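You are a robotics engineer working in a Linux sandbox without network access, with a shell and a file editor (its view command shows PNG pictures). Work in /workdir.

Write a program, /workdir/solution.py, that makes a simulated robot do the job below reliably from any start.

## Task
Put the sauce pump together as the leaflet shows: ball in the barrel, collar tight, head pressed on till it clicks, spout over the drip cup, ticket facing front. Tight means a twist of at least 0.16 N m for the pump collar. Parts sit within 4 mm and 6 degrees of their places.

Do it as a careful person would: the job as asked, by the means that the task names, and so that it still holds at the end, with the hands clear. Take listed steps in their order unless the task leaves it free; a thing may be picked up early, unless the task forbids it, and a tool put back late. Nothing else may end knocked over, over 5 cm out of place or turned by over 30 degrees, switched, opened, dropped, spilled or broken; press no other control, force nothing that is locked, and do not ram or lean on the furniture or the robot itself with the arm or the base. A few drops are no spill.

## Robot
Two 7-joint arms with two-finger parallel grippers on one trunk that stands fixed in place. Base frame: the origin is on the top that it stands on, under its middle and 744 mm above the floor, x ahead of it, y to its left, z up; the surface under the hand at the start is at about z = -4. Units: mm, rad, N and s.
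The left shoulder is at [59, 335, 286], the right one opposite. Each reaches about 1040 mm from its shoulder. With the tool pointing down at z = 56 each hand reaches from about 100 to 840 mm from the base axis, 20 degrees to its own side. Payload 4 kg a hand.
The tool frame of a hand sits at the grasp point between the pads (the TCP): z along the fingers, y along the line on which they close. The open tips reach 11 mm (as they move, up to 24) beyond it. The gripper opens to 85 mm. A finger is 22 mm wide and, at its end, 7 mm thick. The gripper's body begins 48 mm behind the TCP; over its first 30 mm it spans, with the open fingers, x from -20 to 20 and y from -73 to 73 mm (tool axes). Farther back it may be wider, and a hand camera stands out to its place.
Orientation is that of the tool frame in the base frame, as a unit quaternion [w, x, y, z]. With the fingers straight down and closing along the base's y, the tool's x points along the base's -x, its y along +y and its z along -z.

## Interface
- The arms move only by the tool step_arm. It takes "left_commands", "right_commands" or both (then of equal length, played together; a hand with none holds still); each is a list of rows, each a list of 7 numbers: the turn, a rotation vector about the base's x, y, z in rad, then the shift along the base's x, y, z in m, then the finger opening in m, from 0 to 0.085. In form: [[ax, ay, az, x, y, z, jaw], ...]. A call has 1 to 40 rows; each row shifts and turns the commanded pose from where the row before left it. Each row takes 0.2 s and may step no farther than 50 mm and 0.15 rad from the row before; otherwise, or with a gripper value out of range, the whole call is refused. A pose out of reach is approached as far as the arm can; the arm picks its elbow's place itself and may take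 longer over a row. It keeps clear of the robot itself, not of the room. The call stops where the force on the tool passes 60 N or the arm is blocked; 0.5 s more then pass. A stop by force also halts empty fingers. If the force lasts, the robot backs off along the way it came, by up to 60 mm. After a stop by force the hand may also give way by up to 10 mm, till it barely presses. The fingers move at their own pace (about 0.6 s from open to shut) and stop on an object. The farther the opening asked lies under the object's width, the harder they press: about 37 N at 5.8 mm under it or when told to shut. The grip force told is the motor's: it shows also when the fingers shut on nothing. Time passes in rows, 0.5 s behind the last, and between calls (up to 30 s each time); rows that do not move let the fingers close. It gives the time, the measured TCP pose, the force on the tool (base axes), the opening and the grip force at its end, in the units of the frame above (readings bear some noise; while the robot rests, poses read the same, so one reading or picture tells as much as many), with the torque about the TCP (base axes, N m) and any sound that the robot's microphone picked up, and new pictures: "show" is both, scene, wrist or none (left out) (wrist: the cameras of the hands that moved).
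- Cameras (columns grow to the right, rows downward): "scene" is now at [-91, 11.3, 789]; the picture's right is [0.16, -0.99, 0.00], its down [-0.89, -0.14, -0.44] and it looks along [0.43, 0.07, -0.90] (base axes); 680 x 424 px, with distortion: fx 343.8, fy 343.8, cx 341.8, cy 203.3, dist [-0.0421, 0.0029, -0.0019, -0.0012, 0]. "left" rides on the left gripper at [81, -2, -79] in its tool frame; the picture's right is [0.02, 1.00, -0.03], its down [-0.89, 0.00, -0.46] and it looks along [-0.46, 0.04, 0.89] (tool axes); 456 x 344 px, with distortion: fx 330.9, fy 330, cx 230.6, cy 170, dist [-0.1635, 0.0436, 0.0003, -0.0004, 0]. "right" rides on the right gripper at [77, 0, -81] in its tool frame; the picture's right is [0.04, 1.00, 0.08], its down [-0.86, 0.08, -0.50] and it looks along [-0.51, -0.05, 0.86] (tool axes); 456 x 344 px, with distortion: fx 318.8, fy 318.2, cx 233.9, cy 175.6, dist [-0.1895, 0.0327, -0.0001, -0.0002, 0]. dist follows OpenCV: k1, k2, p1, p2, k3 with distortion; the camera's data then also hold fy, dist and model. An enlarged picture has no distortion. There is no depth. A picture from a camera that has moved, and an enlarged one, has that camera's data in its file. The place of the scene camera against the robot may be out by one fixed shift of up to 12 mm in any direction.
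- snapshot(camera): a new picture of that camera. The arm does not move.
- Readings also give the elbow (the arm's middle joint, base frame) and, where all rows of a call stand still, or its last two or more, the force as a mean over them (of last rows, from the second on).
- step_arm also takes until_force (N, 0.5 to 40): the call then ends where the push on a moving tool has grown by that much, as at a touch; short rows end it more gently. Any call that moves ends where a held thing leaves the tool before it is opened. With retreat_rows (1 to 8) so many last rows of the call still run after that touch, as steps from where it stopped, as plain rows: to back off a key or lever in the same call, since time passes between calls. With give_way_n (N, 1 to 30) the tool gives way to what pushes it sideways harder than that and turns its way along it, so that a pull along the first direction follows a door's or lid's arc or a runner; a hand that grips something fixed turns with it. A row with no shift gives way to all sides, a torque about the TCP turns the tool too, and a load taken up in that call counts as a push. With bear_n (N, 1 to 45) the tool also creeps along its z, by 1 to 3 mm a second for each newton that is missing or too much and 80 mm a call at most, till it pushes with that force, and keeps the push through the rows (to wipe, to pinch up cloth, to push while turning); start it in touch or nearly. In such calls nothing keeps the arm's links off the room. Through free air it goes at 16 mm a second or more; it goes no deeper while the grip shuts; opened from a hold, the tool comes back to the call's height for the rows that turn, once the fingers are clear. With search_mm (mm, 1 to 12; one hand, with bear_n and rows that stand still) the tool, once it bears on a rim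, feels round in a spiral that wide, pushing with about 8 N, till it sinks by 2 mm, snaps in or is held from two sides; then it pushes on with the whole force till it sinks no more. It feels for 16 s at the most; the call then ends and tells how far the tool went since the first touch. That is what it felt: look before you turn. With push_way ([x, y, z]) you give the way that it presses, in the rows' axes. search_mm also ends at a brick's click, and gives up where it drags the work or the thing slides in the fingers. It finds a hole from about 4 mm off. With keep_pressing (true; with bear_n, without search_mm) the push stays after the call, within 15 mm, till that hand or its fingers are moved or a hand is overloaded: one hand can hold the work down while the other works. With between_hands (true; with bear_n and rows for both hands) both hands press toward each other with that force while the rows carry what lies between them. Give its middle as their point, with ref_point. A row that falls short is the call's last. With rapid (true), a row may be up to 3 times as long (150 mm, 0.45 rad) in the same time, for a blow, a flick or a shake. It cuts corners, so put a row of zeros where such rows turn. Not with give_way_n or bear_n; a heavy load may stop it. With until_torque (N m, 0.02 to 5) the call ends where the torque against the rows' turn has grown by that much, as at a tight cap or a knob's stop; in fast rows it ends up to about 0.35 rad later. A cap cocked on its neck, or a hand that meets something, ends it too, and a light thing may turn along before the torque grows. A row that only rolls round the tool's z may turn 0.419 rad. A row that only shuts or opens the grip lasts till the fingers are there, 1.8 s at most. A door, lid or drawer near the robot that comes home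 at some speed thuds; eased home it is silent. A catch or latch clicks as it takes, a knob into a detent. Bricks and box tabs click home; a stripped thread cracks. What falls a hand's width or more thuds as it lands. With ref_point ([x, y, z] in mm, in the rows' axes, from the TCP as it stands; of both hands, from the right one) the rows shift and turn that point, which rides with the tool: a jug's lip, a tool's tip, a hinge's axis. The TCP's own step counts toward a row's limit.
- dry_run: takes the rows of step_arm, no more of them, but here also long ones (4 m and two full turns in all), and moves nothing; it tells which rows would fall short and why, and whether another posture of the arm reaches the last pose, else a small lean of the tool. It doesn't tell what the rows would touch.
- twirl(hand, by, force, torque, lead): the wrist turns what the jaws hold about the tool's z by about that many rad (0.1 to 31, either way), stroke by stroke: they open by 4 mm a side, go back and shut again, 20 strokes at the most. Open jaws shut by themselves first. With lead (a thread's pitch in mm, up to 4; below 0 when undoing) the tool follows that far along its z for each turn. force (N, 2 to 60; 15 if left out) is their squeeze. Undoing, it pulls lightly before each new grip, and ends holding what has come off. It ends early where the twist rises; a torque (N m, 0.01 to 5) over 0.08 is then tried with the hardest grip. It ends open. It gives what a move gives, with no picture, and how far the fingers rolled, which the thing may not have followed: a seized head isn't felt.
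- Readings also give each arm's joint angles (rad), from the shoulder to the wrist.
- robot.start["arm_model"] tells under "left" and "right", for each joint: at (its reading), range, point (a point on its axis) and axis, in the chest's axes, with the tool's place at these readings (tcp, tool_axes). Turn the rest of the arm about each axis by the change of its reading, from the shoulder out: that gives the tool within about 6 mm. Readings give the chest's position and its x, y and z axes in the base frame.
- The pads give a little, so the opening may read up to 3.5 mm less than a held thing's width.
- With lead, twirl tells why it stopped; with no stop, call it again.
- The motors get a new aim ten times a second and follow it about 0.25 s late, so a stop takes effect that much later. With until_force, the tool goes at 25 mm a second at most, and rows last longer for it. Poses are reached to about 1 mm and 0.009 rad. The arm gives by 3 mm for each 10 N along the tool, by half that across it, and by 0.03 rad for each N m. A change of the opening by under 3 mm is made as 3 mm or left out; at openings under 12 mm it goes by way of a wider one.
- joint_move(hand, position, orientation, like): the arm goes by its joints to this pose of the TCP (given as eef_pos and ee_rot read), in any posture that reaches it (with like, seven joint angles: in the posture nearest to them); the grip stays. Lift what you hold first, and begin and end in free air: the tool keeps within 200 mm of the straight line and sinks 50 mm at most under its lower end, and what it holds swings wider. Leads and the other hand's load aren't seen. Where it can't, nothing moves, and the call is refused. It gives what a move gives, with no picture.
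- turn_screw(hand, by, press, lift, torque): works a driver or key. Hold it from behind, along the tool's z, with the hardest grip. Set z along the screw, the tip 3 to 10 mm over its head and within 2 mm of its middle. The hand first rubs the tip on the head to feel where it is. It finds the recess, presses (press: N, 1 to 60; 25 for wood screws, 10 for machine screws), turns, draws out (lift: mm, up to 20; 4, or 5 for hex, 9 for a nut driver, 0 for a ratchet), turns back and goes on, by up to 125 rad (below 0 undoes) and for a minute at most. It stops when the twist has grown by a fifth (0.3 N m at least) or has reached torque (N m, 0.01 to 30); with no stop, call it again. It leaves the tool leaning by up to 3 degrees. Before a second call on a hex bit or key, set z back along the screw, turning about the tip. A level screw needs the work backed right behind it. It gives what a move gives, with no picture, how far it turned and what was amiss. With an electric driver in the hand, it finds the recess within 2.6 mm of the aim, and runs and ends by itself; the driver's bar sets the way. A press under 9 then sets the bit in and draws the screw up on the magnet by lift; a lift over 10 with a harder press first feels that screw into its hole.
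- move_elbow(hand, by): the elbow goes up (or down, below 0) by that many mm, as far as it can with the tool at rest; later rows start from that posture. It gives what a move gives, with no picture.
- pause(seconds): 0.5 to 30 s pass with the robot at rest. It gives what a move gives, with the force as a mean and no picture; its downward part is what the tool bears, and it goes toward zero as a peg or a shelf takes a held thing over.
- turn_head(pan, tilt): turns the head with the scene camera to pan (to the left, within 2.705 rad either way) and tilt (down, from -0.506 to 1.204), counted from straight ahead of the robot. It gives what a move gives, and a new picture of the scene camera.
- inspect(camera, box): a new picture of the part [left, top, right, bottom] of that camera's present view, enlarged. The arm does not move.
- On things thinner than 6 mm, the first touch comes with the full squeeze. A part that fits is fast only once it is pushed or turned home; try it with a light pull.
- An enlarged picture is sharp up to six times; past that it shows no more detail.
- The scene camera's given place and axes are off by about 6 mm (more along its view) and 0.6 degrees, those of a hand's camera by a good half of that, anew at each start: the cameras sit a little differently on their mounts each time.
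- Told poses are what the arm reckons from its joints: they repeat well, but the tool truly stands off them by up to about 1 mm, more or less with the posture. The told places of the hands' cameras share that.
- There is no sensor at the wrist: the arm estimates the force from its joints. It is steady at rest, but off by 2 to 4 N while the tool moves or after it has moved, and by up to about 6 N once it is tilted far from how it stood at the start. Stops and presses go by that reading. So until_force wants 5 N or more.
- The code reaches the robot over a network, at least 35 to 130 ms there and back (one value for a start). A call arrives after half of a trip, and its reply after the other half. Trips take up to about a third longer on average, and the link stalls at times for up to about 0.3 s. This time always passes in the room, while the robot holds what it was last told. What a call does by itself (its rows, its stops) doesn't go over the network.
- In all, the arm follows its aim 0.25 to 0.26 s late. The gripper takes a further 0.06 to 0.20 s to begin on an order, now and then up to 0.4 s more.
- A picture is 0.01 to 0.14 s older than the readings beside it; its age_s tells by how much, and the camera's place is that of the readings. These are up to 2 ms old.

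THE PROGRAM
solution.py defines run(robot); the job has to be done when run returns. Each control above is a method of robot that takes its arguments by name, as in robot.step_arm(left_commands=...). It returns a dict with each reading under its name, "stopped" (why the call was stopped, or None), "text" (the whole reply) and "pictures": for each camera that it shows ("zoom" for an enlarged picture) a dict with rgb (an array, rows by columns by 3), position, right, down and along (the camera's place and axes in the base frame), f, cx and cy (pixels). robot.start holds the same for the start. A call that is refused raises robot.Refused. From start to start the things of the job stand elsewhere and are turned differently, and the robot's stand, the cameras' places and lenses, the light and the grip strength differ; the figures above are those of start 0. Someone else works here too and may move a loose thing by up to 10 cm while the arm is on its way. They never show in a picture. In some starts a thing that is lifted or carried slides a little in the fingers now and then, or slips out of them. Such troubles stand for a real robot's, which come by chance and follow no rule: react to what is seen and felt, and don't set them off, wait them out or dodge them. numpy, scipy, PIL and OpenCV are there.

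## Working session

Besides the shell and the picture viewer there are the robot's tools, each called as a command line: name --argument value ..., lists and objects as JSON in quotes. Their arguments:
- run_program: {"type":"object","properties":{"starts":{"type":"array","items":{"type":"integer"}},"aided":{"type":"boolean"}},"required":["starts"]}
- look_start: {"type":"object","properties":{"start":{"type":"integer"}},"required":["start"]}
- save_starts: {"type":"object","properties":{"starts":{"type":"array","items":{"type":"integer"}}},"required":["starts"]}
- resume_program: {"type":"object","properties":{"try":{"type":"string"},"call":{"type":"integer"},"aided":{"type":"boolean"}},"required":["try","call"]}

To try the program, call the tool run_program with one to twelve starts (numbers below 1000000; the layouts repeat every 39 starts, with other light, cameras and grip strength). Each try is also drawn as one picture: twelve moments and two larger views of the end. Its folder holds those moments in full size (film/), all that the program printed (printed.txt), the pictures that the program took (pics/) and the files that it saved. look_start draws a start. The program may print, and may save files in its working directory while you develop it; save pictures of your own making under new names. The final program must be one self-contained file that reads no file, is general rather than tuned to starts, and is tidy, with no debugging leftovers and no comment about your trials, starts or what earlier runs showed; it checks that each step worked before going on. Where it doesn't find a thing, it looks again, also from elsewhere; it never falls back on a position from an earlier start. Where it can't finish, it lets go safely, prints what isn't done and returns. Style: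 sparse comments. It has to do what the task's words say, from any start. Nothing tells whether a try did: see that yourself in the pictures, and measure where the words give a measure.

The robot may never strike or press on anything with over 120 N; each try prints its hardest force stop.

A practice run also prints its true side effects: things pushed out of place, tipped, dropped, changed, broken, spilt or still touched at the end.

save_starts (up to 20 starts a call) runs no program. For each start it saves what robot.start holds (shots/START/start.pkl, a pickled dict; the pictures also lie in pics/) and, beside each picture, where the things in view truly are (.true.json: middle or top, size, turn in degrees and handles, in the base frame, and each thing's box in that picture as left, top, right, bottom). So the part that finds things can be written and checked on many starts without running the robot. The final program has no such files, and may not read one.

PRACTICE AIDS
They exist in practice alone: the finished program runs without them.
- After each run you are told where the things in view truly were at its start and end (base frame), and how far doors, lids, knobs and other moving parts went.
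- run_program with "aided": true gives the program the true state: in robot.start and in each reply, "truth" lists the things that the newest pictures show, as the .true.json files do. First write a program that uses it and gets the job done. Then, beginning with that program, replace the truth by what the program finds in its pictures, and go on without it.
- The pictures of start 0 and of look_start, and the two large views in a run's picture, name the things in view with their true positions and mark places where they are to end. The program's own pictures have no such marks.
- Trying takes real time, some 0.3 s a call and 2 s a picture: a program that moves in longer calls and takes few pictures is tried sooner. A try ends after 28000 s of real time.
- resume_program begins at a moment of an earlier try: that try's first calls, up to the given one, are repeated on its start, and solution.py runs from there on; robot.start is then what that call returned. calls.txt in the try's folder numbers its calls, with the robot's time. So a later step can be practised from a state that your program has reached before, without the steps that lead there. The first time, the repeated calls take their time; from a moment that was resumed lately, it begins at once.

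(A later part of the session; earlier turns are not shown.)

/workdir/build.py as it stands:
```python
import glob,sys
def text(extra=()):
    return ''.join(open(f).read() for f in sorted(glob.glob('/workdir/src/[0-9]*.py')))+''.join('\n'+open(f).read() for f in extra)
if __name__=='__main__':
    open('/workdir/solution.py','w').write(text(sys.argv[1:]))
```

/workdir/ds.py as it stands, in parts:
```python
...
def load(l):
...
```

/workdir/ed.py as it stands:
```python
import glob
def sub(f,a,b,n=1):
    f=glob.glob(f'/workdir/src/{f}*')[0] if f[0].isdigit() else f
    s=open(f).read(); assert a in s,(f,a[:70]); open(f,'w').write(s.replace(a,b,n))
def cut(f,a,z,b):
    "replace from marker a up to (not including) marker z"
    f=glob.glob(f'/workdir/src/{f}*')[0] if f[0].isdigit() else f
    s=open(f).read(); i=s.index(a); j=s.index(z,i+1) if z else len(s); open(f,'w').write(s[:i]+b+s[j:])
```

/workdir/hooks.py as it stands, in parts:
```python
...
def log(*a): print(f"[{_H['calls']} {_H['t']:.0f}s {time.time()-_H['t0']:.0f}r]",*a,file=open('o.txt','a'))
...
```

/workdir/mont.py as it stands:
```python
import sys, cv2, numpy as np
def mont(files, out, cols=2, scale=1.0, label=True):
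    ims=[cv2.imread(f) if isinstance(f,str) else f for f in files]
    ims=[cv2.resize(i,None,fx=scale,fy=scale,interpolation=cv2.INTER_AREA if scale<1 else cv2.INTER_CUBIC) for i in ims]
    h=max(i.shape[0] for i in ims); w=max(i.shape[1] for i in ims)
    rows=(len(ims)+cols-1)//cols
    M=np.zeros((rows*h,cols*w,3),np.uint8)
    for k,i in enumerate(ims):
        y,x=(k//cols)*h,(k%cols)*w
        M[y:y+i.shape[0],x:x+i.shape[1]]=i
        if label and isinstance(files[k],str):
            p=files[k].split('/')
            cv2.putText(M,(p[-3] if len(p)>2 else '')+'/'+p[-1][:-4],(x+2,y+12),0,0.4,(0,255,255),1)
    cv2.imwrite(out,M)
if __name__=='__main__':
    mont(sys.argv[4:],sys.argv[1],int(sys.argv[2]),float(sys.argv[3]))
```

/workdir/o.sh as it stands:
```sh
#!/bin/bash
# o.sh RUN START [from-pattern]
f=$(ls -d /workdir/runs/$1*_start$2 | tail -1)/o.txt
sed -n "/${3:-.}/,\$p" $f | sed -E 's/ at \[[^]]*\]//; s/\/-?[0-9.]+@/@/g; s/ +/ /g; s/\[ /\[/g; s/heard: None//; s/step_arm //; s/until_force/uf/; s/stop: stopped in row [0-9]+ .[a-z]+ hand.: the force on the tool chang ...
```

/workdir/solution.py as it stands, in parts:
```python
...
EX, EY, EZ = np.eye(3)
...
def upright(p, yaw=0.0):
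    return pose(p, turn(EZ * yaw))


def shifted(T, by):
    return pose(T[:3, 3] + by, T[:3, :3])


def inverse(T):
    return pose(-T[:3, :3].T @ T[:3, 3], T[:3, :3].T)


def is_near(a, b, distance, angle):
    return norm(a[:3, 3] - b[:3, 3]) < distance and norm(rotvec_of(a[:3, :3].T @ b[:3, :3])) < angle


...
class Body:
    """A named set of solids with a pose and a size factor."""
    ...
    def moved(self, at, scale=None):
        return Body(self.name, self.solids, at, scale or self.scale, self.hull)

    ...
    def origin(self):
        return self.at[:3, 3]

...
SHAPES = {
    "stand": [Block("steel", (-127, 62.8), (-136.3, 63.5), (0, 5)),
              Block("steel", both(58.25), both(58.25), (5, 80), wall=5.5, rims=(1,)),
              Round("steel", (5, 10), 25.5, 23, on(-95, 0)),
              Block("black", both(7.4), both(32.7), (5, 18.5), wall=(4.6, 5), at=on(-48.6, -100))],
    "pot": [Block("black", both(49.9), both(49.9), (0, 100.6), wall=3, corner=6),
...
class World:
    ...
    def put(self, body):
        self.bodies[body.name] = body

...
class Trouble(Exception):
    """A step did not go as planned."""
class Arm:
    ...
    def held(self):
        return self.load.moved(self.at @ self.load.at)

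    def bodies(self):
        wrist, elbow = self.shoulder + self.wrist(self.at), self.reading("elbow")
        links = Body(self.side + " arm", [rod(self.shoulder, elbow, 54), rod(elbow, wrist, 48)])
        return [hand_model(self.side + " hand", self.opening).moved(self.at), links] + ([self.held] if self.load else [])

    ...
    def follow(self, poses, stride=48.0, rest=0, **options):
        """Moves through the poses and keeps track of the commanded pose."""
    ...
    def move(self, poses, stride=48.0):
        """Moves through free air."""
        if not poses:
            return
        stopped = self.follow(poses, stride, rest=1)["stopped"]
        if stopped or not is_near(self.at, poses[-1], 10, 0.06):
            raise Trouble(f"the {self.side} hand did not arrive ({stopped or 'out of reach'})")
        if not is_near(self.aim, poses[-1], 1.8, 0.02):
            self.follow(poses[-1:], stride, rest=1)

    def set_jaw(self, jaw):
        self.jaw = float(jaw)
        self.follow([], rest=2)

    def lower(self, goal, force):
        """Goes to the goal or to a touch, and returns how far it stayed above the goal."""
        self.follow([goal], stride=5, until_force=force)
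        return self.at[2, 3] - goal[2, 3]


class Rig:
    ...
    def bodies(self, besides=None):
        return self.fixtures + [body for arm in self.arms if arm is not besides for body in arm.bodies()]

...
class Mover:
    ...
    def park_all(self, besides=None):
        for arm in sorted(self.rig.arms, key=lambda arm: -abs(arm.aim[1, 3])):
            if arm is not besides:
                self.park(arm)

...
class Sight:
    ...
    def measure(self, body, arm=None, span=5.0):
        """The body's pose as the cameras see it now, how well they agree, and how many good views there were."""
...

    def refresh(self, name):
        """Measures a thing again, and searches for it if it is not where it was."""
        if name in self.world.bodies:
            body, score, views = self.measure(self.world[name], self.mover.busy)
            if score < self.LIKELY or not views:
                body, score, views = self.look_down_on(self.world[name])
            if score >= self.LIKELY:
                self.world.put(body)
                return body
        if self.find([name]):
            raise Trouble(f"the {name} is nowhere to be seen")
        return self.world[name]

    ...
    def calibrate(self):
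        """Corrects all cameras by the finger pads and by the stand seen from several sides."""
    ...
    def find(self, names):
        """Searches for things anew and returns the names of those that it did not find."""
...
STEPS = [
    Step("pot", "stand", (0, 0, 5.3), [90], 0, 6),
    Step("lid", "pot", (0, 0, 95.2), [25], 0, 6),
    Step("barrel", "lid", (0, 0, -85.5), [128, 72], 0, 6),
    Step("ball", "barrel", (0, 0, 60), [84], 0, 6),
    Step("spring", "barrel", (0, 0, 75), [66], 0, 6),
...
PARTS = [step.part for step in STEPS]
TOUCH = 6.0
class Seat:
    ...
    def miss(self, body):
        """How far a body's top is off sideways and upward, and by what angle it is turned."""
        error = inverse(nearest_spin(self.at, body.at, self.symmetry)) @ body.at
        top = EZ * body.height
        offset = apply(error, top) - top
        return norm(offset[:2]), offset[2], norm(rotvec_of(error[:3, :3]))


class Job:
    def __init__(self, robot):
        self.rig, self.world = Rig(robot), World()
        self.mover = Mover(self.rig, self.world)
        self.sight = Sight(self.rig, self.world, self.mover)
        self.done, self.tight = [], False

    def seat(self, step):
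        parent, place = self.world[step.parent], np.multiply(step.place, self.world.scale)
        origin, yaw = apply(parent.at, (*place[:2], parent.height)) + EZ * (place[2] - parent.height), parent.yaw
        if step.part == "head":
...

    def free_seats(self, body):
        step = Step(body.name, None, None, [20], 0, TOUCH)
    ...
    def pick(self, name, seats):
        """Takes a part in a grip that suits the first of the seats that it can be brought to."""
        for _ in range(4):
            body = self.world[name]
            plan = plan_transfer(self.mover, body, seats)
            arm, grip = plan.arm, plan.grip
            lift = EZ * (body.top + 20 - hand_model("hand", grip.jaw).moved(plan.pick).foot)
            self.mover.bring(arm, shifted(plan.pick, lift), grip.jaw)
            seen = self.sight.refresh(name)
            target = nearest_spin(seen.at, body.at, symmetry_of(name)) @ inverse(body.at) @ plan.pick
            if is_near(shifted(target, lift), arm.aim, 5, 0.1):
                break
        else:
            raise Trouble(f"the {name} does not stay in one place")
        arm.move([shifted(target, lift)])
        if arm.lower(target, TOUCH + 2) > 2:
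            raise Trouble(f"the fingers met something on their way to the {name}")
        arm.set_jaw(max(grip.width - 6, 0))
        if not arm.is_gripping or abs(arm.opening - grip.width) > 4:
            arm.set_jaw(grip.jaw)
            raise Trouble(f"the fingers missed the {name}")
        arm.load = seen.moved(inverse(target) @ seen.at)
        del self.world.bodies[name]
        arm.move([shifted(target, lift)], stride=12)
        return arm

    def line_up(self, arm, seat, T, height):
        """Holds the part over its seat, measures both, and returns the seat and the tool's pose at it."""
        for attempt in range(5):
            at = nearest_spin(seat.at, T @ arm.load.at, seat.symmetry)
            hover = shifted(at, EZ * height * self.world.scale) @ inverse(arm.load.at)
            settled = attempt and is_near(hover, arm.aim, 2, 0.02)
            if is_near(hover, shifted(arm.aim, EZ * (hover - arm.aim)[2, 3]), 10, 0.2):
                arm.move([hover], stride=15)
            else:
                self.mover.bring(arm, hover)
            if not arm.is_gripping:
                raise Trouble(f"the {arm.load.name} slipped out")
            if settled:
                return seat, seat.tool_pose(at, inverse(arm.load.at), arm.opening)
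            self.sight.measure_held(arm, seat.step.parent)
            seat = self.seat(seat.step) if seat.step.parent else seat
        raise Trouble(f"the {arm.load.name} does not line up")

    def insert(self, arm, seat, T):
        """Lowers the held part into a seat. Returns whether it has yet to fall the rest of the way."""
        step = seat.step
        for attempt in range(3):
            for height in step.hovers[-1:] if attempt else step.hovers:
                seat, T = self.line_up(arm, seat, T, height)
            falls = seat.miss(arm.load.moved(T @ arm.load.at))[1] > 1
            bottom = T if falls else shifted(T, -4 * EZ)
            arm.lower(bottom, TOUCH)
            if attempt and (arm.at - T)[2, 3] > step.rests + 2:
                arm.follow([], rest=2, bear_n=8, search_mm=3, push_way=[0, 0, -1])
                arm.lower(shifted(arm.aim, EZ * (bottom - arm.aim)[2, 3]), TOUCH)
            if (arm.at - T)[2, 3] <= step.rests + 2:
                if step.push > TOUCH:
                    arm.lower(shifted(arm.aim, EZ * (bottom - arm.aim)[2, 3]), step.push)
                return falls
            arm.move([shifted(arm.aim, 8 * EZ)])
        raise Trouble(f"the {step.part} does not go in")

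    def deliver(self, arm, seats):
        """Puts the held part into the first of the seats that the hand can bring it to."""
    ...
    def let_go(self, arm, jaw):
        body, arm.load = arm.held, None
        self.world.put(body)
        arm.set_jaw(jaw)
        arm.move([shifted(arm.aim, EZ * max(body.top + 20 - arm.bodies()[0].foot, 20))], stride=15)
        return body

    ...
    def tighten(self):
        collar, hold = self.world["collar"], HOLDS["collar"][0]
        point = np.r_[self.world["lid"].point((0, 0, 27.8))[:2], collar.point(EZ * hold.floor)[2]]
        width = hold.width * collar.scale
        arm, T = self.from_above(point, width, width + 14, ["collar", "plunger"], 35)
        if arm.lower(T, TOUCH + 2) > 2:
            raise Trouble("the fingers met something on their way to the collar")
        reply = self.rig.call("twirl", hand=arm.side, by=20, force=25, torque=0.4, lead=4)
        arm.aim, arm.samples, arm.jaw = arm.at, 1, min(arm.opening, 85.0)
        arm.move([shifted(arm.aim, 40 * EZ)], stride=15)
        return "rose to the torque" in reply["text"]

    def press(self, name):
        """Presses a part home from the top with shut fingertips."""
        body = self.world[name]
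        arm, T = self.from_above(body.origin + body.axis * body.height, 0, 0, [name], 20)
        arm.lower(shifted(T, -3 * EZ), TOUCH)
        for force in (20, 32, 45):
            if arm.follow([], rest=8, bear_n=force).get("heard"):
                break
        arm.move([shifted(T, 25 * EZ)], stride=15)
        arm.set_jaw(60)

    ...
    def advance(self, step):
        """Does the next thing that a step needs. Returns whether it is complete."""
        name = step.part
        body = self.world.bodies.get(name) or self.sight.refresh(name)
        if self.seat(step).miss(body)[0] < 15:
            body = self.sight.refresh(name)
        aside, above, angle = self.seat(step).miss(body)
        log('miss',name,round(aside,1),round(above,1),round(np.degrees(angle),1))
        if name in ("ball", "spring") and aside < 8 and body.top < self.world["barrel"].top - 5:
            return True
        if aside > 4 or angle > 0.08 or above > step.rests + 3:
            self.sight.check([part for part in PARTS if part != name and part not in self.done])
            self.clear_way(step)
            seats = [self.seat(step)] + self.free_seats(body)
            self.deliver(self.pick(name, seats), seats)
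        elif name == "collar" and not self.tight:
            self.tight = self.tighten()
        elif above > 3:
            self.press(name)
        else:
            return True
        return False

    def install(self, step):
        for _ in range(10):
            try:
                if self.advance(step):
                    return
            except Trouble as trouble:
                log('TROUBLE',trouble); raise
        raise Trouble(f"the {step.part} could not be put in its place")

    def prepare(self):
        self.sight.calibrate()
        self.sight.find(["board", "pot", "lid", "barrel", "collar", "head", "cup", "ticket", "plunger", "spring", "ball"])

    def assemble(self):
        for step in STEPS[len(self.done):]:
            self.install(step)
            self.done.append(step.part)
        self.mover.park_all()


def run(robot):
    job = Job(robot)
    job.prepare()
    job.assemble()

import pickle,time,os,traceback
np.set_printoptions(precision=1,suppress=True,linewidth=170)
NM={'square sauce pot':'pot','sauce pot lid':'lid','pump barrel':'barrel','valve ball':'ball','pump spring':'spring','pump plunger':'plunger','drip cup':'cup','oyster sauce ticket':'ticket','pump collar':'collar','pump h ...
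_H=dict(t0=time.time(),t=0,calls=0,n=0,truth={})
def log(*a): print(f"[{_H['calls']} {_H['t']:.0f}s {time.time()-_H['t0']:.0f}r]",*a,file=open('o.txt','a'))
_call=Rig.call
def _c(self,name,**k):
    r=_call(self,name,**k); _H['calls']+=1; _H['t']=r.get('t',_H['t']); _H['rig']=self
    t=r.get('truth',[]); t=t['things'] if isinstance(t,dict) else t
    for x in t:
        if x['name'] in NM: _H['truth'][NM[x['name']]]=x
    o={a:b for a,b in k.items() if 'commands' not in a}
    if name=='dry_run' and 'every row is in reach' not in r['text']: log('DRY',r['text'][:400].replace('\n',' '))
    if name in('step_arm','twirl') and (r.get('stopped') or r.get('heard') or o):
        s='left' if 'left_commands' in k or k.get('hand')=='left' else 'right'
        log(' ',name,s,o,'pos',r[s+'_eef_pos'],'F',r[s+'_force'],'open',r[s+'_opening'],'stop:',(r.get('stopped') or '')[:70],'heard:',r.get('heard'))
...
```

View /workdir/start0/pics/000_scene.png

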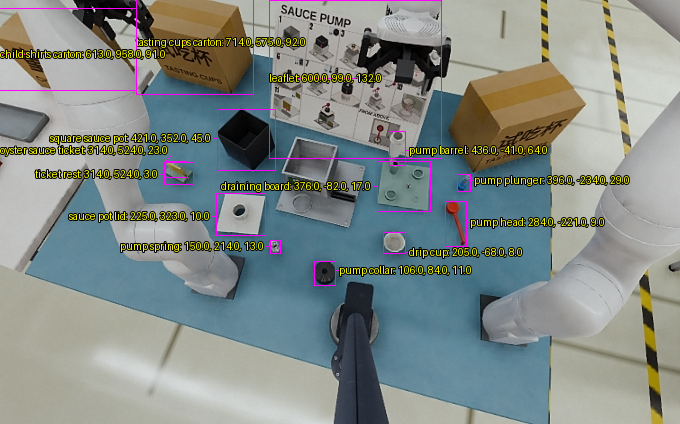

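```bash
cd /workdir && ls v pics | head -60; cat runs/024_start0/printed.txt | tail -20; ls runs/024_start0; cat dev.py ds.py | head -120
```

```text
pics:

v:
a.png
b.png
s0.png
s1.png
s10.png
s11.png
s12.png
s13.png
s14.png
s15.png
s16.png
s17.png
s18.png
s19.png
s2.png
s3.png
s4.png
s5.png
s6.png
s7.png
s8.png
s9.png
    job.assemble()
    ~~~~~~~~~~~~^^
  File "solution.py", line 1828, in assemble
    self.install(step)
    ~~~~~~~~~~~~^^^^^^
  File "solution.py", line 1896, in _i
    _reg(); log('STEP',step.part); pickle.dump((self,_H['calls']),open(f'state_{step.part}.pkl','wb')); return _install(self,step)
                                                                                                               ~~~~~~~~^^^^^^^^^^^
  File "solution.py", line 1816, in install
    if self.advance(step):
       ~~~~~~~~~~~~^^^^^^
  File "solution.py", line 1808, in advance
    self.press(name)
    ~~~~~~~~~~^^^^^^
  File "solution.py", line 1779, in press
    arm.move([shifted(T, 25 * EZ)], stride=15)
    ~~~~~~~~^^^^^^^^^^^^^^^^^^^^^^^^^^^^^^^^^^
  File "solution.py", line 1106, in move
    raise Trouble(f"the {self.side} hand did not arrive ({stopped or 'out of reach'})")
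<run_path>.Trouble: the right hand did not arrive (out of reach)
calls.txt
film
film.png
m
o.txt
pics
printed.txt
solution.py
state_collar.pkl
state_head.pkl
state_plunger.pkl
texts.txt
import sys; sys.path.insert(0,'/workdir')
import glob as _g
for _f in sorted(_g.glob('/workdir/src/[0-9]*.py')): exec(compile(open(_f).read(),_f,'exec'))
import pickle,time,json,os,glob
from mont import mont
np.set_printoptions(precision=2,suppress=True,linewidth=170)
def overlay(pic,bodies,text='',k=1,col=(0,255,0)):
    im=cv2.cvtColor(np.clip(pic.image,0,255).astype(np.uint8),cv2.COLOR_RGB2BGR)
    im=cv2.resize(im,None,fx=k,fy=k,interpolation=cv2.INTER_CUBIC if k>=1 else cv2.INTER_AREA)
    for b in bodies:
        _,px,n=pic.outline(b)
        for p,q in zip((px+0.5)*k-0.5,n):
            t=np.array([q[1],-q[0]])*1.2
            cv2.line(im,tuple(np.round((p-t)*16).astype(int).tolist()),tuple(np.round((p+t)*16).astype(int).tolist()),col,1,cv2.LINE_8,4)
    cv2.putText(im,text,(2,12),0,0.45,(0,0,0),3);cv2.putText(im,text,(2,12),0,0.45,(0,255,255),1)
    return im
class _L: pass
def undump(f):
    P,B,R=pickle.load(open(f,'rb')); L={}; out=[]
    def mk(n,at,sc):
        if n in SHAPES: return Body(n,SHAPES[n],at,sc)
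        if n.endswith('hand'): return hand_model(n,R[n.split()[0]+'_opening']).moved(at)
    for d in P:
        p=Picture.__new__(Picture); p.__dict__.update(d); p._maps={}; p.image=cv2.imdecode(d['image'],1).astype(np.float32)
        l=L.setdefault(d['lens'][0],_L()); l.name,l.fix=d['lens']; p.lens=l
        p.screens=[b for b in (mk(*s) for s in d['screens']) if b]; p.robot=[b for b in p.screens if 'hand' in b.name]; out.append(p)
    return out,[mk(*b) for b in B],R,list(L.values())
from dev import *
import truth as _t
NM={'square sauce pot':'pot','sauce pot lid':'lid','pump barrel':'barrel','valve ball':'ball','pump spring':'spring','pump plunger':'plunger','drip cup':'cup','oyster sauce ticket':'ticket','pump collar':'collar','pump head':'head','ticket rest':'rest','draining board':'board','leaflet':'leaflet','tasting cups carton':'carton','child shirts carton':'carton'}
RUNS={int(d.split('start')[1])%39:d for d in sorted(glob.glob('/workdir/runs/01[567]_start*'))}
def load(l):
    S,D=pickle.load(open(RUNS[l]+'/data.pkl','rb')); T={}
    L=_t.load(l)
    for r in [S]+[d[3] for d in D]:
        t=r.get('truth',[]); L+=t['things'] if isinstance(t,dict) else t
    for t in L:
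        n=NM.get(t['name'])
        if n=='carton': n+=('X' if 'child' in t['name'] else 'L' if t['centre'][1]>0 else 'R')
        if n: T[n]=t
    return S,D,T
def tbody(n,t,T):
    k=n[:6] if n.startswith('carton') else n
    sc=T['pot']['size'][2]/101*0.5+T['barrel']['size'][2]/128.9*0.5
    if k not in SHAPES: return None
    b=Body(n,SHAPES[k],upright((0,0,0),np.radians(t['yaw']+(0 if n=='spring' else 90))),sc)
    if t['tilt']>45: return None
    c=b.middle
    return b.moved(shifted(b.at,np.r_[np.array(t['centre'][:2])-c[:2],t['foot_top_z'][0]]))
class FakeRobot:
    Refused=RuntimeError
    def __init__(s,S): s.start=S
def setup(l):
    S,D,T=load(l); rig=Rig(FakeRobot(S)); P=[]
    for tag,cam,d,r in D:
        rig.readings.update(r)
        lens=rig.scene if cam=='scene' else rig.arms[cam=='right'].lens
        p=Picture(d,lens,[b for a in rig.arms for b in a.bodies()+[a.base()]]+[MAST]); p.tag=tag; p.readings=r; P.append(p)
    return rig,P,T
```

```bash
cd /workdir && ls runs | head -30; ls runs/001_start0/pics runs/002_start0/pics 2>/dev/null | head -40
```

```text
002_start1
003_start0
004_start0
005_start0
006_start0
007_start0
008_start0
009_start0
010_start0
011_start0
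012_start0
013_start0
014_start0
015_start19
015_start2
016_start39
016_start40
016_start42
016_start43
016_start44
016_start45
016_start46
016_start47
016_start48
016_start49
016_start50
016_start51
017_start52
017_start53
017_start54
```

```bash
cd /workdir && ls runs/002_start1 runs/002_start1/pics runs/003_start0 runs/003_start0/pics | head -80
```

```text
runs/002_start1:
pics

runs/002_start1/pics:
000_left.json
000_left.png
000_right.json
000_right.png
000_scene.json
000_scene.png

runs/003_start0:
calls.txt
film
film.png
pics
printed.txt
solution.py

runs/003_start0/pics:
000_left.json
000_left.png
000_right.json
000_right.png
000_scene.json
000_scene.png
003_scene.json
003_scene.png
004_zoom.json
004_zoom.png
005_zoom.json
005_zoom.png
006_zoom.json
006_zoom.png
007_zoom.json
007_zoom.png
008_zoom.json
008_zoom.png
009_zoom.json
009_zoom.png
010_zoom.json
010_zoom.png
011_zoom.json
011_zoom.png
012_zoom.json
012_zoom.png
013_zoom.json
013_zoom.png
014_zoom.json
014_zoom.png
015_zoom.json
015_zoom.png
016_zoom.json
016_zoom.png
```

```bash
cd /workdir && cat runs/003_start0/calls.txt | head -30; cat mont.py
```

```text
1 5.6 s step_arm
2 5.6 s snapshot
3 5.7 s inspect
4 5.7 s inspect
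5 5.8 s inspect
6 5.8 s inspect
7 5.9 s inspect
8 5.9 s inspect
9 6.0 s inspect
10 6.0 s inspect
11 6.1 s inspect
12 6.1 s inspect
13 6.2 s inspect
14 6.2 s inspect
15 6.3 s inspect
import sys, cv2, numpy as np
def mont(files, out, cols=2, scale=1.0, label=True):
    ims=[cv2.imread(f) if isinstance(f,str) else f for f in files]
    ims=[cv2.resize(i,None,fx=scale,fy=scale,interpolation=cv2.INTER_AREA if scale<1 else cv2.INTER_CUBIC) for i in ims]
    h=max(i.shape[0] for i in ims); w=max(i.shape[1] for i in ims)
    rows=(len(ims)+cols-1)//cols
    M=np.zeros((rows*h,cols*w,3),np.uint8)
    for k,i in enumerate(ims):
        y,x=(k//cols)*h,(k%cols)*w
        M[y:y+i.shape[0],x:x+i.shape[1]]=i
        if label and isinstance(files[k],str):
            p=files[k].split('/')
            cv2.putText(M,(p[-3] if len(p)>2 else '')+'/'+p[-1][:-4],(x+2,y+12),0,0.4,(0,255,255),1)
    cv2.imwrite(out,M)
if __name__=='__main__':
    mont(sys.argv[4:],sys.argv[1],int(sys.argv[2]),float(sys.argv[3]))
```

```bash
cd /workdir && python3 mont.py v/a.png 2 0.9 runs/003_start0/pics/00{4,5,6,7}_zoom.png
```

```text
(no output)
```

View /workdir/v/a.png

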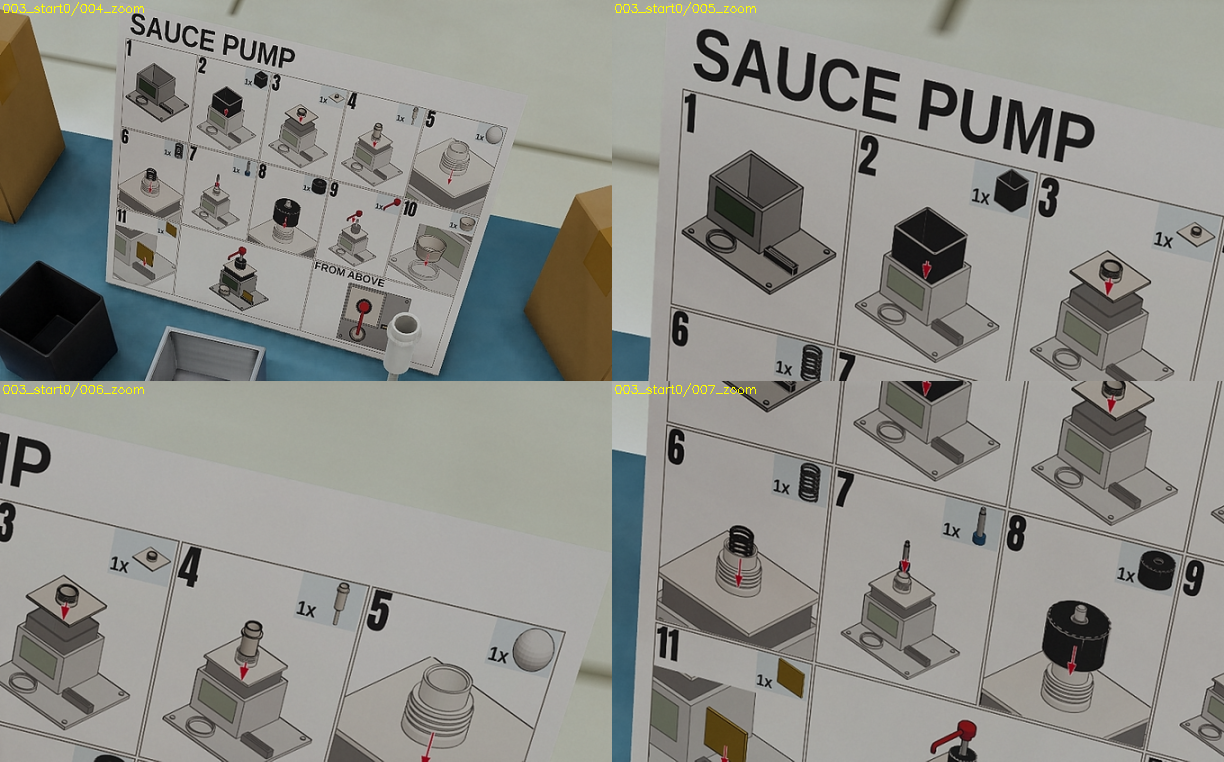

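```bash
cd /workdir && grep -E "miss|STEP| m[0-9]+ (pot|lid|barrel)" runs/023_start0/o.txt | cut -c1-190 | tail -40; grep -E " m[0-9]+ " runs/024_start0/o.txt | sed -E 's/ [slr]-?[0-9.]+\/[-0-9.@]+//g'
```

```text
[66 65s 75r] m3 pot 0.89 s0.90/0.93@1.0 l0.90/0.95@1.0 r0.86/0.90@0.8 at [420.5 349.9  45.8] tilt 0.5 err [-0.5 -2.1  0.8]
[69 65s 79r] m4 lid 0.83 s0.87/0.90@1.0 l0.81/0.84@1.0 r0.82/0.91@1.0 at [224.6 322.7  10.3] tilt 0.0 err [-0.4 -0.3  0.3]
[72 65s 83r] m5 barrel 0.79 s0.72/0.76@0.9 l0.85/0.88@1.0 r0.78/0.84@1.0 at [435.4 -41.3  64.1] tilt 0.1 err [-0.6 -0.3  0.1]
[96 65s 105r] STEP pot
[96 65s 105r] miss pot 190.7 -5.5 18.8
[111 93s 114r] m14 pot 0.87 s0.89/0.94@0.7 l0.87/0.90@0.9 r0.85/0.90@0.8 at [420.3 351.9  46.5] tilt 0.6 err [-0.7 -0.1  1.5]
[120 103s 124r] m15 pot 0.80 s0.83/0.86@0.8 l0.72/0.73@0.6 r0.82/0.84@0.9 at [368.9 167.1 139.5] tilt 0.2 err [-0.1  1.1  1.5]
[127 112s 134r] m16 pot 0.84 s0.90/0.91@0.6 l0.81/0.84@0.8 r0.83/0.84@0.8 at [370.3 167.4  51.7] tilt 0.4 err [0.3 0.4 0.7]
[127 112s 134r] miss pot 0.8 0.0 0.5
[127 112s 134r] STEP lid
[127 112s 134r] miss lid 213.2 -98.9 10.0
[147 135s 156r] m17 lid 0.77 s0.76/0.80@0.6 l0.78/0.79@0.8 r0.76/0.81@0.9 at [224.8 323.3  10.4] tilt 0.1 err [-0.2  0.3  0.4]
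[156 144s 166r] m18 lid 0.74 s0.77/0.85@0.6 l0.74/0.78@0.7 r0.71/0.81@0.9 at [370.  167.2 133.8] tilt 0.3 err [0.  0.2 0.8]
[163 150s 173r] m19 lid 0.78 s0.80/0.83@0.9 l0.83/0.84@1.0 r0.71/0.74@0.9 at [370.5 168.6 109.1] tilt 0.2 err [-0.5  0.6  0.1]
[163 150s 173r] miss lid 1.2 0.3 0.2
[163 150s 173r] STEP barrel
[163 150s 173r] miss barrel 219.6 -10.9 0.1
[177 156s 181r] m20 barrel 0.68 s0.69/0.76@0.9 l0.81/0.86@0.9 r0.61/0.82@1.0 at [435.5 -40.9  64.8] tilt 0.1 err [-0.5  0.1  0.8]
[186 165s 191r] m21 barrel 0.58 s0.56/0.70@0.8 l0.73/0.82@0.8 r0.51/0.77@0.9 at [370.2 169.1 199.8] tilt 0.2 err [-0.8  0.1  0.8]
[191 168s 196r] m22 barrel 0.55 s0.51/0.71@0.7 l0.73/0.79@0.6 r0.48/0.74@0.8 at [371.1 168.2 145. ] tilt 0.3 err [-0.9  0.2 -0. ]
[198 176s 205r] m23 barrel 0.52 s0.50/0.66@0.6 l0.62/0.73@0.6 r0.49/0.75@0.7 at [370.6 168.8  74.9] tilt 0.3 err [-0.4 -0.2 -0.1]
[198 176s 205r] miss barrel 0.4 -0.2 0.3
[198 176s 205r] STEP ball
[198 176s 205r] miss ball 260.5 -69.4 0.0
[230 203s 232r] miss ball 0.6 1.4 0.0
[230 203s 232r] STEP spring
[230 203s 232r] miss spring 225.8 -88.5 0.4
[265 232s 263r] miss spring 0.5 -1.1 1.6
[265 232s 263r] STEP plunger
[265 232s 263r] miss plunger 403.2 -123.0 0.0
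[275 239s 187r] m1 plunger 0.64 at [ 396.  -233.9   29.7] tilt 0.1 err [-0.   0.1  0.7]
[284 251s 199r] m2 plunger 0.53 at [370.7 168.7 183.9] tilt 0.3 err [-0.3 -0.3  0.9]
[293 260s 210r] m3 plunger 0.53 at [371.2 168.9 153.9] tilt 0.1 err [-0.8 -0.1  0.9]
[302 266s 217r] m4 collar 0.79 at [105.3  84.3  11.8] tilt 0.8 err [-0.7  0.3  0.8]
[311 276s 229r] m5 collar 0.71 at [370.2 168.9 211.2] tilt 0.5 err [-0.8 -0.1  0.2]
[318 285s 241r] m6 collar 0.61 at [370.6 169.  135.5] tilt 0.2 err [-0.4  0.   0.5]
[328 353s 343r] m7 collar 0.70 at [369.  165.4 127.4] tilt 0.3 err [0.  0.4 0.4]
[336 359s 350r] m8 head 0.82 at [ 284.  -217.1    9.4] tilt 1.0 err [0.  3.9 0.4]
[345 370s 362r] m9 head 0.73 at [330.  169.6 210. ] tilt 0.5 err [-1.  -2.4  0. ]
[349 371s 367r] m10 head 0.75 at [329.5 165.3 209.3] tilt 0.4 err [-0.5 -4.7 -0.7]
[356 377s 377r] m11 head 0.81 at [329.5 165.8 196.3] tilt 1.0 err [-0.5 -4.2 -0.7]
```

```bash
cd /workdir && cat > /tmp/e1.py <<'EOF'
from ed import *
cut('50','        stopped = self.follow(poses, stride, rest=1)["stopped"]','    def set_jaw','''        stopped = self.follow(poses, stride, rest=1)["stopped"]
        if not stopped and not is_near(self.aim, poses[-1], 1.8, 0.02) and is_near(self.at, poses[-1], 30, 0.1):
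            stopped = self.follow(poses[-1:], stride, rest=1)["stopped"]
        if stopped or not is_near(self.at, poses[-1], 10, 0.06):
            raise Trouble(f"the {self.side} hand did not arrive ({stopped or 'out of reach'})")

    def rise(self, height):
        self.move([shifted(self.aim, height * EZ)], stride=15)

''')
sub('60','''    def refresh(self, name):''','''    def update(self, body):
        """Measures a thing where it is expected. Returns whether it is there."""
        body, score, _ = self.measure(body, self.mover.busy)
        if score >= self.LIKELY:
            self.world.put(body)
        return score >= self.LIKELY

    def refresh(self, name):''')
cut('80','''        arm.move([shifted(target, lift)])
''','    def line_up','''        arm.move([shifted(target, lift)])
        if arm.lower(target, TOUCH + 2) < 2:
            arm.set_jaw(max(grip.width - 6, 0))
        if not arm.is_gripping or abs(arm.opening - grip.width) > 4:
            self.mover.failures.append((arm, target))
            arm.set_jaw(grip.jaw)
            arm.move([shifted(target, lift)], stride=15)
            raise Trouble(f"the fingers did not get hold of the {name}")
        arm.load = seen.moved(inverse(target) @ seen.at)
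        self.homes[name] = self.world.bodies.pop(name)
        arm.move([shifted(target, lift)], stride=12)
        return arm

''')
sub('80','self.done, self.tight = [], False','self.done, self.homes, self.tight = [], {}, False')
sub('80','arm.move([shifted(arm.aim, 8 * EZ)])','arm.rise(8)')
sub('80','arm.move([shifted(arm.aim, EZ * max(body.top + 20 - arm.bodies()[0].foot, 20))], stride=15)','arm.rise(max(body.top + 20 - arm.bodies()[0].foot, 20))')
sub('80','''        arm.move([shifted(arm.aim, 40 * EZ)], stride=15)
''','''        arm.rise(40)
        self.follow_pump()
''')
sub('80','''    def press(self, name):''','''    def follow_pump(self):
        """Measures the pump again after it has shifted within the play of its well."""
        before = self.world["lid"]
        self.sight.update(self.world["pot"])
        self.sight.update(before)
        for body in [self.world[name] for name in self.done[2:]]:
            self.world.put(body.moved(self.world["lid"].at @ inverse(before.at) @ body.at))

    def press(self, name):''')
cut('80','''        name = step.part
        body = self.world.bodies.get''','''        if self.seat(step).miss(body)[0] < 15''','''        name = step.part
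        for arm in self.rig.arms:
            if arm.load:
                self.deliver(arm, [self.seat(step)] * (arm.load.name == name) + self.free_seats(arm.load))
        body = self.world.bodies.get(name) or self.sight.refresh(name)
''')
cut('80','    def install',None,'''    def install(self, step):
        for _ in range(12):
            try:
                if self.advance(step):
                    return
            except Trouble as trouble:
                print(f"Trouble with the {step.part}: {trouble}.")
                for arm in self.rig.arms:
                    if arm.load:
                        arm.set_jaw(arm.jaw)
                        arm.load = arm.load if arm.is_gripping else None
        raise Trouble(f"the {step.part} could not be put in its place")

    def prepare(self):
        self.sight.calibrate()
        self.sight.find(["board", "pot", "lid", "barrel", "collar", "head", "cup", "ticket", "plunger", "spring", "ball"])
        if "ticket" in self.world.bodies:
            ticket = self.world["ticket"]
            under = upright((*ticket.origin[:2], self.world.table), ticket.yaw)
            self.sight.update(Body("rest", SHAPES["rest"], under, self.world.scale))

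    def assemble(self):
        for step in STEPS[len(self.done):]:
            self.install(step)
            self.done.append(step.part)

    def finish(self):
        """Sets down whatever a hand still holds and takes both hands away."""
        for arm in self.rig.arms:
            if arm.load:
                with suppress(Trouble):
                    self.deliver(arm, self.free_seats(arm.load))
            if arm.load:
                with suppress(Trouble):
                    arm.lower(shifted(arm.aim, EZ * (self.world.table - arm.held.foot)), TOUCH)
                    self.let_go(arm, arm.opening + 10)
        with suppress(Trouble):
            self.mover.park_all()


def run(robot):
    job = Job(robot)
    try:
        job.prepare()
        job.assemble()
    except Trouble as trouble:
        print(f"Stopped because {trouble}. Not done: {', '.join(PARTS[len(job.done):])}.")
    finally:
        job.finish()
''')
s=open('hooks.py').read()
s+='''
import builtins
def print(*a,**k):
    if 'file' not in k: log('PRINT',*a)
    builtins.print(*a,**k)
'''
open('hooks.py','w').write(s)
EOF
python3 -c "import sys; sys.path.insert(0,'.'); exec(open('/tmp/e1.py').read())" && python3 build.py hooks.py && rm -f resume.txt && python3 -c "import ast;ast.parse(open('solution.py').read())"
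```

```text
(no output)
```

run_program --starts '[0,1,2]' --aided true

```text
start 0: the program ran to its end; ended at 480 s after 428 calls; force stops 0; side effects: none; picture: runs/025_start0/film.png
truly, at the start (base frame, mm): square sauce pot middle [421.0, 352.0, 45.0], turned -25.0 degrees; sauce pot lid middle [225.0, 323.0, 10.0], turned -176.0 degrees; pump barrel middle [436.0, -41.0, 64.0], turned -121.0 degrees; valve ball middle [370.0, -92.0, 8.0], turned 73.0 degrees; pump spring middle [150.0, 214.0, 13.0], turned -60.0 degrees; pump plunger middle [396.0, -234.0, 29.0], turned -157.0 degrees; drip cup middle [205.0, -68.0, 8.0], turned -104.0 degrees; oyster sauce ticket middle [314.0, 524.0, 23.0], turned 71.0 degrees; pump collar middle [106.0, 84.0, 11.0], turned -159.0 degrees; pump head middle [284.0, -221.0, 9.0], turned -71.0 degrees; tasting cups carton middle [714.0, 575.0, 92.0], turned -100.0 degrees; ticket rest middle [314.0, 524.0, 3.0], turned -109.0 degrees; draining board middle [376.0, -82.0, 17.0], turned -90.0 degrees; leaflet middle [600.0, 99.0, 132.0], turned -100.0 degrees; child shirts carton middle [613.0, 958.0, 91.0], turned -97.0 degrees
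truly, at the end (base frame, mm): square sauce pot middle [369.0, 166.0, 51.0], turned -97.0 degrees; sauce pot lid middle [369.0, 166.0, 109.0], turned 174.0 degrees; pump plunger middle [369.0, 166.0, 152.0], turned -163.0 degrees; drip cup middle [278.0, 176.0, 14.0], turned 40.0 degrees; oyster sauce ticket middle [313.0, 74.0, 25.0], turned -96.0 degrees; pump collar middle [369.0, 166.0, 127.0], turned 175.0 degrees; pump head middle [329.0, 170.0, 188.0], turned -96.0 degrees; ticket rest middle [314.0, 524.0, 3.0], turned -109.0 degrees

start 1: the program ran to its end; ended at 481 s after 484 calls; force stops 0; side effects: none; picture: runs/025_start1/film.png
truly, at the start (base frame, mm): square sauce pot middle [314.0, 216.0, 46.0], turned 136.0 degrees; sauce pot lid middle [114.0, 125.0, 8.0], turned 12.0 degrees; pump barrel middle [425.0, -206.0, 66.0], turned -109.0 degrees; pump spring middle [180.0, -37.0, 11.0], turned 175.0 degrees; pump plunger middle [474.0, -156.0, 28.0], turned 34.0 degrees; drip cup middle [168.0, -321.0, 7.0], turned -82.0 degrees; oyster sauce ticket middle [304.0, 388.0, 22.0], turned 96.0 degrees; pump collar middle [132.0, -93.0, 10.0], turned 0.0 degrees; pump head middle [356.0, -362.0, 7.0], turned -65.0 degrees; leaflet middle [524.0, 98.0, 125.0], turned -88.0 degrees; tasting cups carton middle [624.0, -438.0, 96.0], turned -95.0 degrees; draining board middle [375.0, -206.0, 16.0], turned -86.0 degrees; tasting cups carton middle [574.0, 461.0, 96.0], turned -91.0 degrees
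truly, at the end (base frame, mm): square sauce pot middle [347.0, 34.0, 52.0], turned -177.0 degrees; sauce pot lid middle [348.0, 36.0, 113.0], turned 3.0 degrees; pump barrel middle [348.0, 37.0, 77.0], turned -109.0 degrees; pump plunger middle [348.0, 37.0, 159.0], turned 36.0 degrees; drip cup middle [168.0, -321.0, 7.0], turned -82.0 degrees; oyster sauce ticket middle [304.0, 388.0, 22.0], turned 96.0 degrees; pump collar middle [132.0, -93.0, 10.0], turned 0.0 degrees; pump head middle [356.0, -362.0, 7.0], turned -65.0 degrees; ticket rest middle [304.0, 388.0, 2.0], turned -84.0 degrees; child shirts carton middle [467.0, 853.0, 100.0], turned -89.0 degrees; tasting cups carton middle [574.0, 461.0, 96.0], turned -91.0 degrees
Stopped because the plunger could not be put in its place. Not done: plunger, collar, head, cup, ticket.

start 2: the program ran to its end; ended at 580 s after 677 calls; force stops 0; side effects: none; picture: runs/025_start2/film.png
truly, at the start (base frame, mm): square sauce pot middle [347.0, 99.0, 40.0], turned -106.0 degrees; sauce pot lid middle [131.0, 195.0, 5.0], turned 149.0 degrees; pump barrel middle [427.0, -222.0, 59.0], turned -99.0 degrees; pump spring middle [115.0, -72.0, 8.0], turned 66.0 degrees; pump plunger middle [411.0, -380.0, 24.0], turned -164.0 degrees; drip cup middle [176.0, -322.0, 4.0], turned 105.0 degrees; oyster sauce ticket middle [368.0, 256.0, 18.0], turned 142.0 degrees; pump collar middle [91.0, -220.0, 6.0], turned -105.0 degrees; pump head middle [269.0, -406.0, 4.0], turned -83.0 degrees; leaflet middle [575.0, -99.0, 124.0], turned -95.0 degrees; tasting cups carton middle [549.0, -517.0, 98.0], turned -76.0 degrees; draining board middle [355.0, -243.0, 13.0], turned -124.0 degrees
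truly, at the end (base frame, mm): square sauce pot middle [313.0, -22.0, 46.0], turned -92.0 degrees; sauce pot lid middle [314.0, -21.0, 103.0], turned 178.0 degrees; pump barrel middle [314.0, -21.0, 69.0], turned -100.0 degrees; pump plunger middle [411.0, -380.0, 24.0], turned -164.0 degrees; drip cup middle [176.0, -322.0, 4.0], turned 105.0 degrees; oyster sauce ticket middle [368.0, 256.0, 18.0], turned 142.0 degrees; pump collar middle [91.0, -220.0, 6.0], turned -105.0 degrees; pump head middle [269.0, -406.0, 4.0], turned -83.0 degrees; draining board middle [355.0, -243.0, 13.0], turned -124.0 degrees; tasting cups carton middle [549.0, -517.0, 98.0], turned -76.0 degrees; leaflet middle [575.0, -99.0, 124.0], turned -95.0 degrees
Trouble with the spring: the spring is nowhere to be seen.
Trouble with the spring: the spring is nowhere to be seen.
Trouble with the spring: the spring is nowhere to be seen.
Trouble with the spring: the spring is nowhere to be seen.
Trouble with the spring: there is no clear way for the left hand.
Trouble with the spring: there is no clear way for the left hand.
Trouble with the spring: there is no clear way for the left hand.
Trouble with the spring: there is no clear way for the left hand.
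Trouble with the spring: there is no clear way for the left hand.
Trouble with the spring: there is no clear way for the left hand.
Trouble with the spring: there is no clear way for the left hand.
Stopped because the spring could not be put in its place. Not done: spring, plunger, collar, head, cup, ticket.
```

```bash
cd /workdir && ./o.sh 025 0 "STEP collar" | tail -42; echo; ./o.sh 025 1 "STEP spring" | head -32
```

```text
[327 353s 490r] twirl right {'hand': 'right', 'by': 20, 'force': 25, 'torque': 0.4, 'lead': 4} pos [368.7, 167.3, 150.9] F [0.6, -0.1, -0.7] open 73.9 stop: the twist at 
[331 355s 493r] m39 pot 0.00 s0.00@0.0 l0.00@0.0 r0.00@0.0 tilt 0.4 err [-0.8 2.1 0.3]
[334 355s 495r] m40 lid 0.83 s0.90@0.5 l0.78@0.5 r0.80@0.5 tilt 0.1 err [-0.2 -0.2 0.6]
[337 355s 497r] m41 collar 0.70 s0.77@0.5 l0.60@0.9 r0.76@0.8 tilt 0.3 err [-0.3 -0.2 0.2]
[337 355s 497r] miss collar 0.2 -0.5 0.3
[337 355s 497r] STEP head
[337 355s 498r] miss head 376.7 -180.7 25.2
[339 355s 499r] plan head 0.0r right cost 1.8 grip 0.0 tilt 0 roll -0.1
[345 362s 505r] m42 head 0.81 s0.74@0.8 l0.74@1.0 r0.89@1.0 tilt 1.0 err [0.1 3.8 0.5]
[347 365s 508r] right {'uf': 8.0} pos [321.2, -207.6, 27.5] F [0.2, 0.2, 0.2] open 46.0 stop: 
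[354 373s 518r] m43 head 0.71 s0.73@0.8 l0.67@0.7 r0.71@0.8 tilt 0.6 err [-1.4 -3.7 -0.3]
[356 376s 525r] right {'uf': 6.0} pos [369.1, 167.1, 215.4] F [-1.0, 0.9, 0.5] open 31.9 TOUCH 
[361 378s 530r] m44 head 0.80 s0.80@1.0 l0.71@1.0 r0.90@1.0 tilt 0.4 err [-0.3 -3.8 -0.5]
[361 378s 530r] miss head 0.7 6.6 0.4
[366 384s 535r] right {'uf': 6.0} pos [369.0, 168.1, 233.7] F [0.6, 1.5, 4.7] open 0.0 stop: 
[367 386s 541r] right {'bear_n': 20} pos [369.2, 168.7, 225.6] F [-1.4, -1.0, 18.4] open 0.0 stop: heard: snap
[373 390s 547r] m45 head 0.80 s0.83@1.0 l0.70@1.0 r0.90@1.0 tilt 1.9 err [-0.5 -3.5 0.5]
[373 390s 547r] miss head 0.3 -1.4 1.9
[373 390s 547r] STEP cup
[373 390s 547r] miss cup 254.0 -5.1 0.0
[374 390s 556r] plan cup 7.8r right cost 6.5 grip 5.2 tilt 36 roll -0.3
[380 403s 567r] m46 cup 0.59 s0.82@0.9 l0.47@0.9 r0.53@1.0 tilt 0.3 err [-0.8 0.4 1.2]
[382 406s 569r] right {'uf': 8.0} pos [209.3, -64.8, 31.3] F [1.1, -0.1, -0.3] open 64.8 stop: 
[389 422s 587r] m47 cup 0.61 l0.61@0.4 r0.61@1.0 tilt 0.2 err [-0.6 0.3 1.1]
[391 425s 590r] right {'uf': 6.0} pos [272.2, 177.0, 37.0] F [-0.5, 0.2, -0.8] open 50.4 TOUCH 
[395 427s 593r] m48 cup 0.45 l0.37@0.7 r0.48@0.9 tilt 0.1 err [-0.1 0. -0.1]
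[395 427s 593r] miss cup 1.5 0.4 0.1
[395 427s 593r] STEP ticket
[395 427s 594r] miss ticket 451.7 -6.0 167.2
[395 427s 594r] plan ticket 0.0r left cost 1.6 grip 0.0 tilt 1 roll 0.6
[396 427s 595r] DRY right hand would fall short: row 5, 6, 14, 15 (row 5: the arm would meet the robot's body; short by 71.0 mm and 0.0 rad; another posture of the arm re
[397 427s 595r] DRY right hand would fall short: row 5, 6, 7, 14, 15, 16 (row 5: the arm would meet the robot's body; short by 72.0 mm and 0.0 rad; another posture of the
[398 427s 596r] DRY right hand would fall short: row 6, 7 (row 6: the arm would meet the robot's body; short by 56.0 mm and 0.0 rad; another posture of the arm reaches th
[408 447s 612r] ink scene 0.21 0.9 0.0
[408 447s 612r] ink right -0.23 1.0 0.39
[408 447s 612r] m49 ticket 0.85 s0.73@0.6 l0.92@1.0 r0.66@0.8 tilt 0.2 err [-0.4 -0.3 0.3]
[410 451s 614r] left {'uf': 8.0} pos [313.9, 524.3, 52.7] F [-0.9, -0.3, 0.6] open 17.3 stop: 
[417 463s 632r] m50 ticket 0.74 s0.83@0.4 l0.64@0.6 r0.78@0.8 tilt 0.5 err [-0.8 0.5 -0. ]
[419 466s 637r] left {'uf': 6.0} pos [312.6, 74.0, 54.6] F [-1.6, 0.6, 0.4] open 3.6 TOUCH 
[424 469s 641r] ink scene -0.44 0.35 0.3
[424 469s 641r] m51 ticket 0.81 s0.76@0.4 l0.77@1.0 r0.91@0.8 tilt 0.5 err [-0.5 1.2 -1.9]
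[424 469s 641r] miss ticket 1.4 -1.6 0.6

[241 218s 268r] STEP spring
[241 218s 268r] miss spring 182.7 -93.7 0.4
[246 218s 271r] plan spring 0.0r right cost 0.6 grip 0.0 tilt 0 roll -0.0
[251 224s 275r] m32 spring 0.00 l0.00@1.0 r0.00@1.0 tilt 1.1 err [19.9 -56.6 1.6]
[257 230s 281r] m33 spring 0.00 l0.00@1.0 r0.00@1.0 tilt 0.2 err [19.7 -56.7 1.7]
[275 239s 296r] m34 spring 0.55 s0.51@1.0 l0.52@1.0 r0.62@1.0 tilt 0.1 err [1.3 0.8 1.5]
[275 239s 296r] plan spring 0.1r left cost 1.9 grip 0.0 tilt 0 roll 1.0
[280 251s 305r] m35 spring 0.68 l0.72@1.0 r0.63@1.0 tilt 0.2 err [1.2 0.3 1.7]
[282 254s 307r] left {'uf': 8.0} pos [161.4, 20.6, 41.7] F [-1.8, -0.8, 2.6] open 35.6 stop: 
[289 260s 318r] m36 spring 0.64 s0.70@0.7 l0.64@1.0 r0.52@0.6 tilt 0.1 err [0.5 0. 0.8]
[291 263s 322r] left {'uf': 6.0} pos [348.3, 36.1, 169.6] F [-1.3, 0.0, 0.9] open 22.0 stop: 
[295 266s 326r] m37 spring 0.57 s0.88@0.1 l0.50@0.2 tilt 1.8 err [-1.4 1.1 -0.5]
[301 271s 331r] m38 spring 0.33 s0.79@0.1 l0.33@1.0 tilt 2.3 err [-0.2 1.4 -0.1]
[301 271s 331r] miss spring 1.3 -0.0 2.3
[301 271s 331r] STEP plunger
[301 271s 332r] miss plunger 229.6 -129.3 0.1
[305 271s 334r] plan plunger 0.1r left cost 1.3 grip 0.0 tilt 0 roll -1.0
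[311 277s 340r] m39 plunger 0.61 s0.65@0.7 l0.62@1.0 r0.58@1.0 tilt 0.1 err [0.4 0.1 1.4]
[313 282s 343r] left {'uf': 8.0} pos [473.9, -155.1, 51.8] F [-0.7, -0.4, 2.2] open 26.4 stop: 
[320 289s 355r] m40 plunger 0.51 s0.62@0.3 l0.54@0.8 r0.46@0.9 tilt 0.3 err [0.4 0.3 1.4]
[322 292s 360r] left {'uf': 6.0} pos [348.2, 36.9, 197.0] F [-0.8, -0.7, -0.1] open 11.6 TOUCH 
[327 294s 365r] m41 plunger 0.39 s0.40@0.3 l0.51@0.8 r0.23@0.9 tilt 1.1 err [0.1 0.7 2.4]
[331 295s 369r] m42 plunger 0.39 s0.40@0.3 l0.50@0.8 r0.24@0.9 tilt 0.6 err [0.7 1.1 1.4]
[333 299s 377r] left {'uf': 6.0} pos [350.4, 39.0, 193.3] F [-1.6, -2.0, -0.6] open 11.6 TOUCH 
[334 300s 381r] left {'uf': 16} pos [350.0, 38.1, 183.4] F [-0.9, -1.7, 2.1] open 11.6 TOUCH 
[339 303s 386r] m43 plunger 0.49 s0.57@0.5 l0.53@0.8 r0.36@0.6 tilt 0.9 err [0.1 -0.1 1.8]
[339 303s 386r] miss plunger 0.7 3.9 0.9
[344 309s 392r] left {'uf': 6.0} pos [350.4, 37.1, 218.1] F [-1.7, 0.0, 2.0] open 0.0 TOUCH 
[345 311s 400r] left {'bear_n': 20} pos [351.0, 35.5, 218.0] F [-3.8, 1.9, 20.7] open 0.0 stop: 
[346 313s 408r] left {'bear_n': 32} pos [351.1, 34.7, 217.7] F [-5.8, 3.2, 32.4] open 0.0 stop: 
[347 315s 415r] left {'bear_n': 45} pos [351.2, 34.3, 217.7] F [-7.8, 6.0, 44.8] open 0.0 stop: 
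[353 319s 422r] m44 plunger 0.45 s0.46@0.5 l0.51@0.8 r0.32@0.7 tilt 0.2 err [0.8 0.5 2. ]
```

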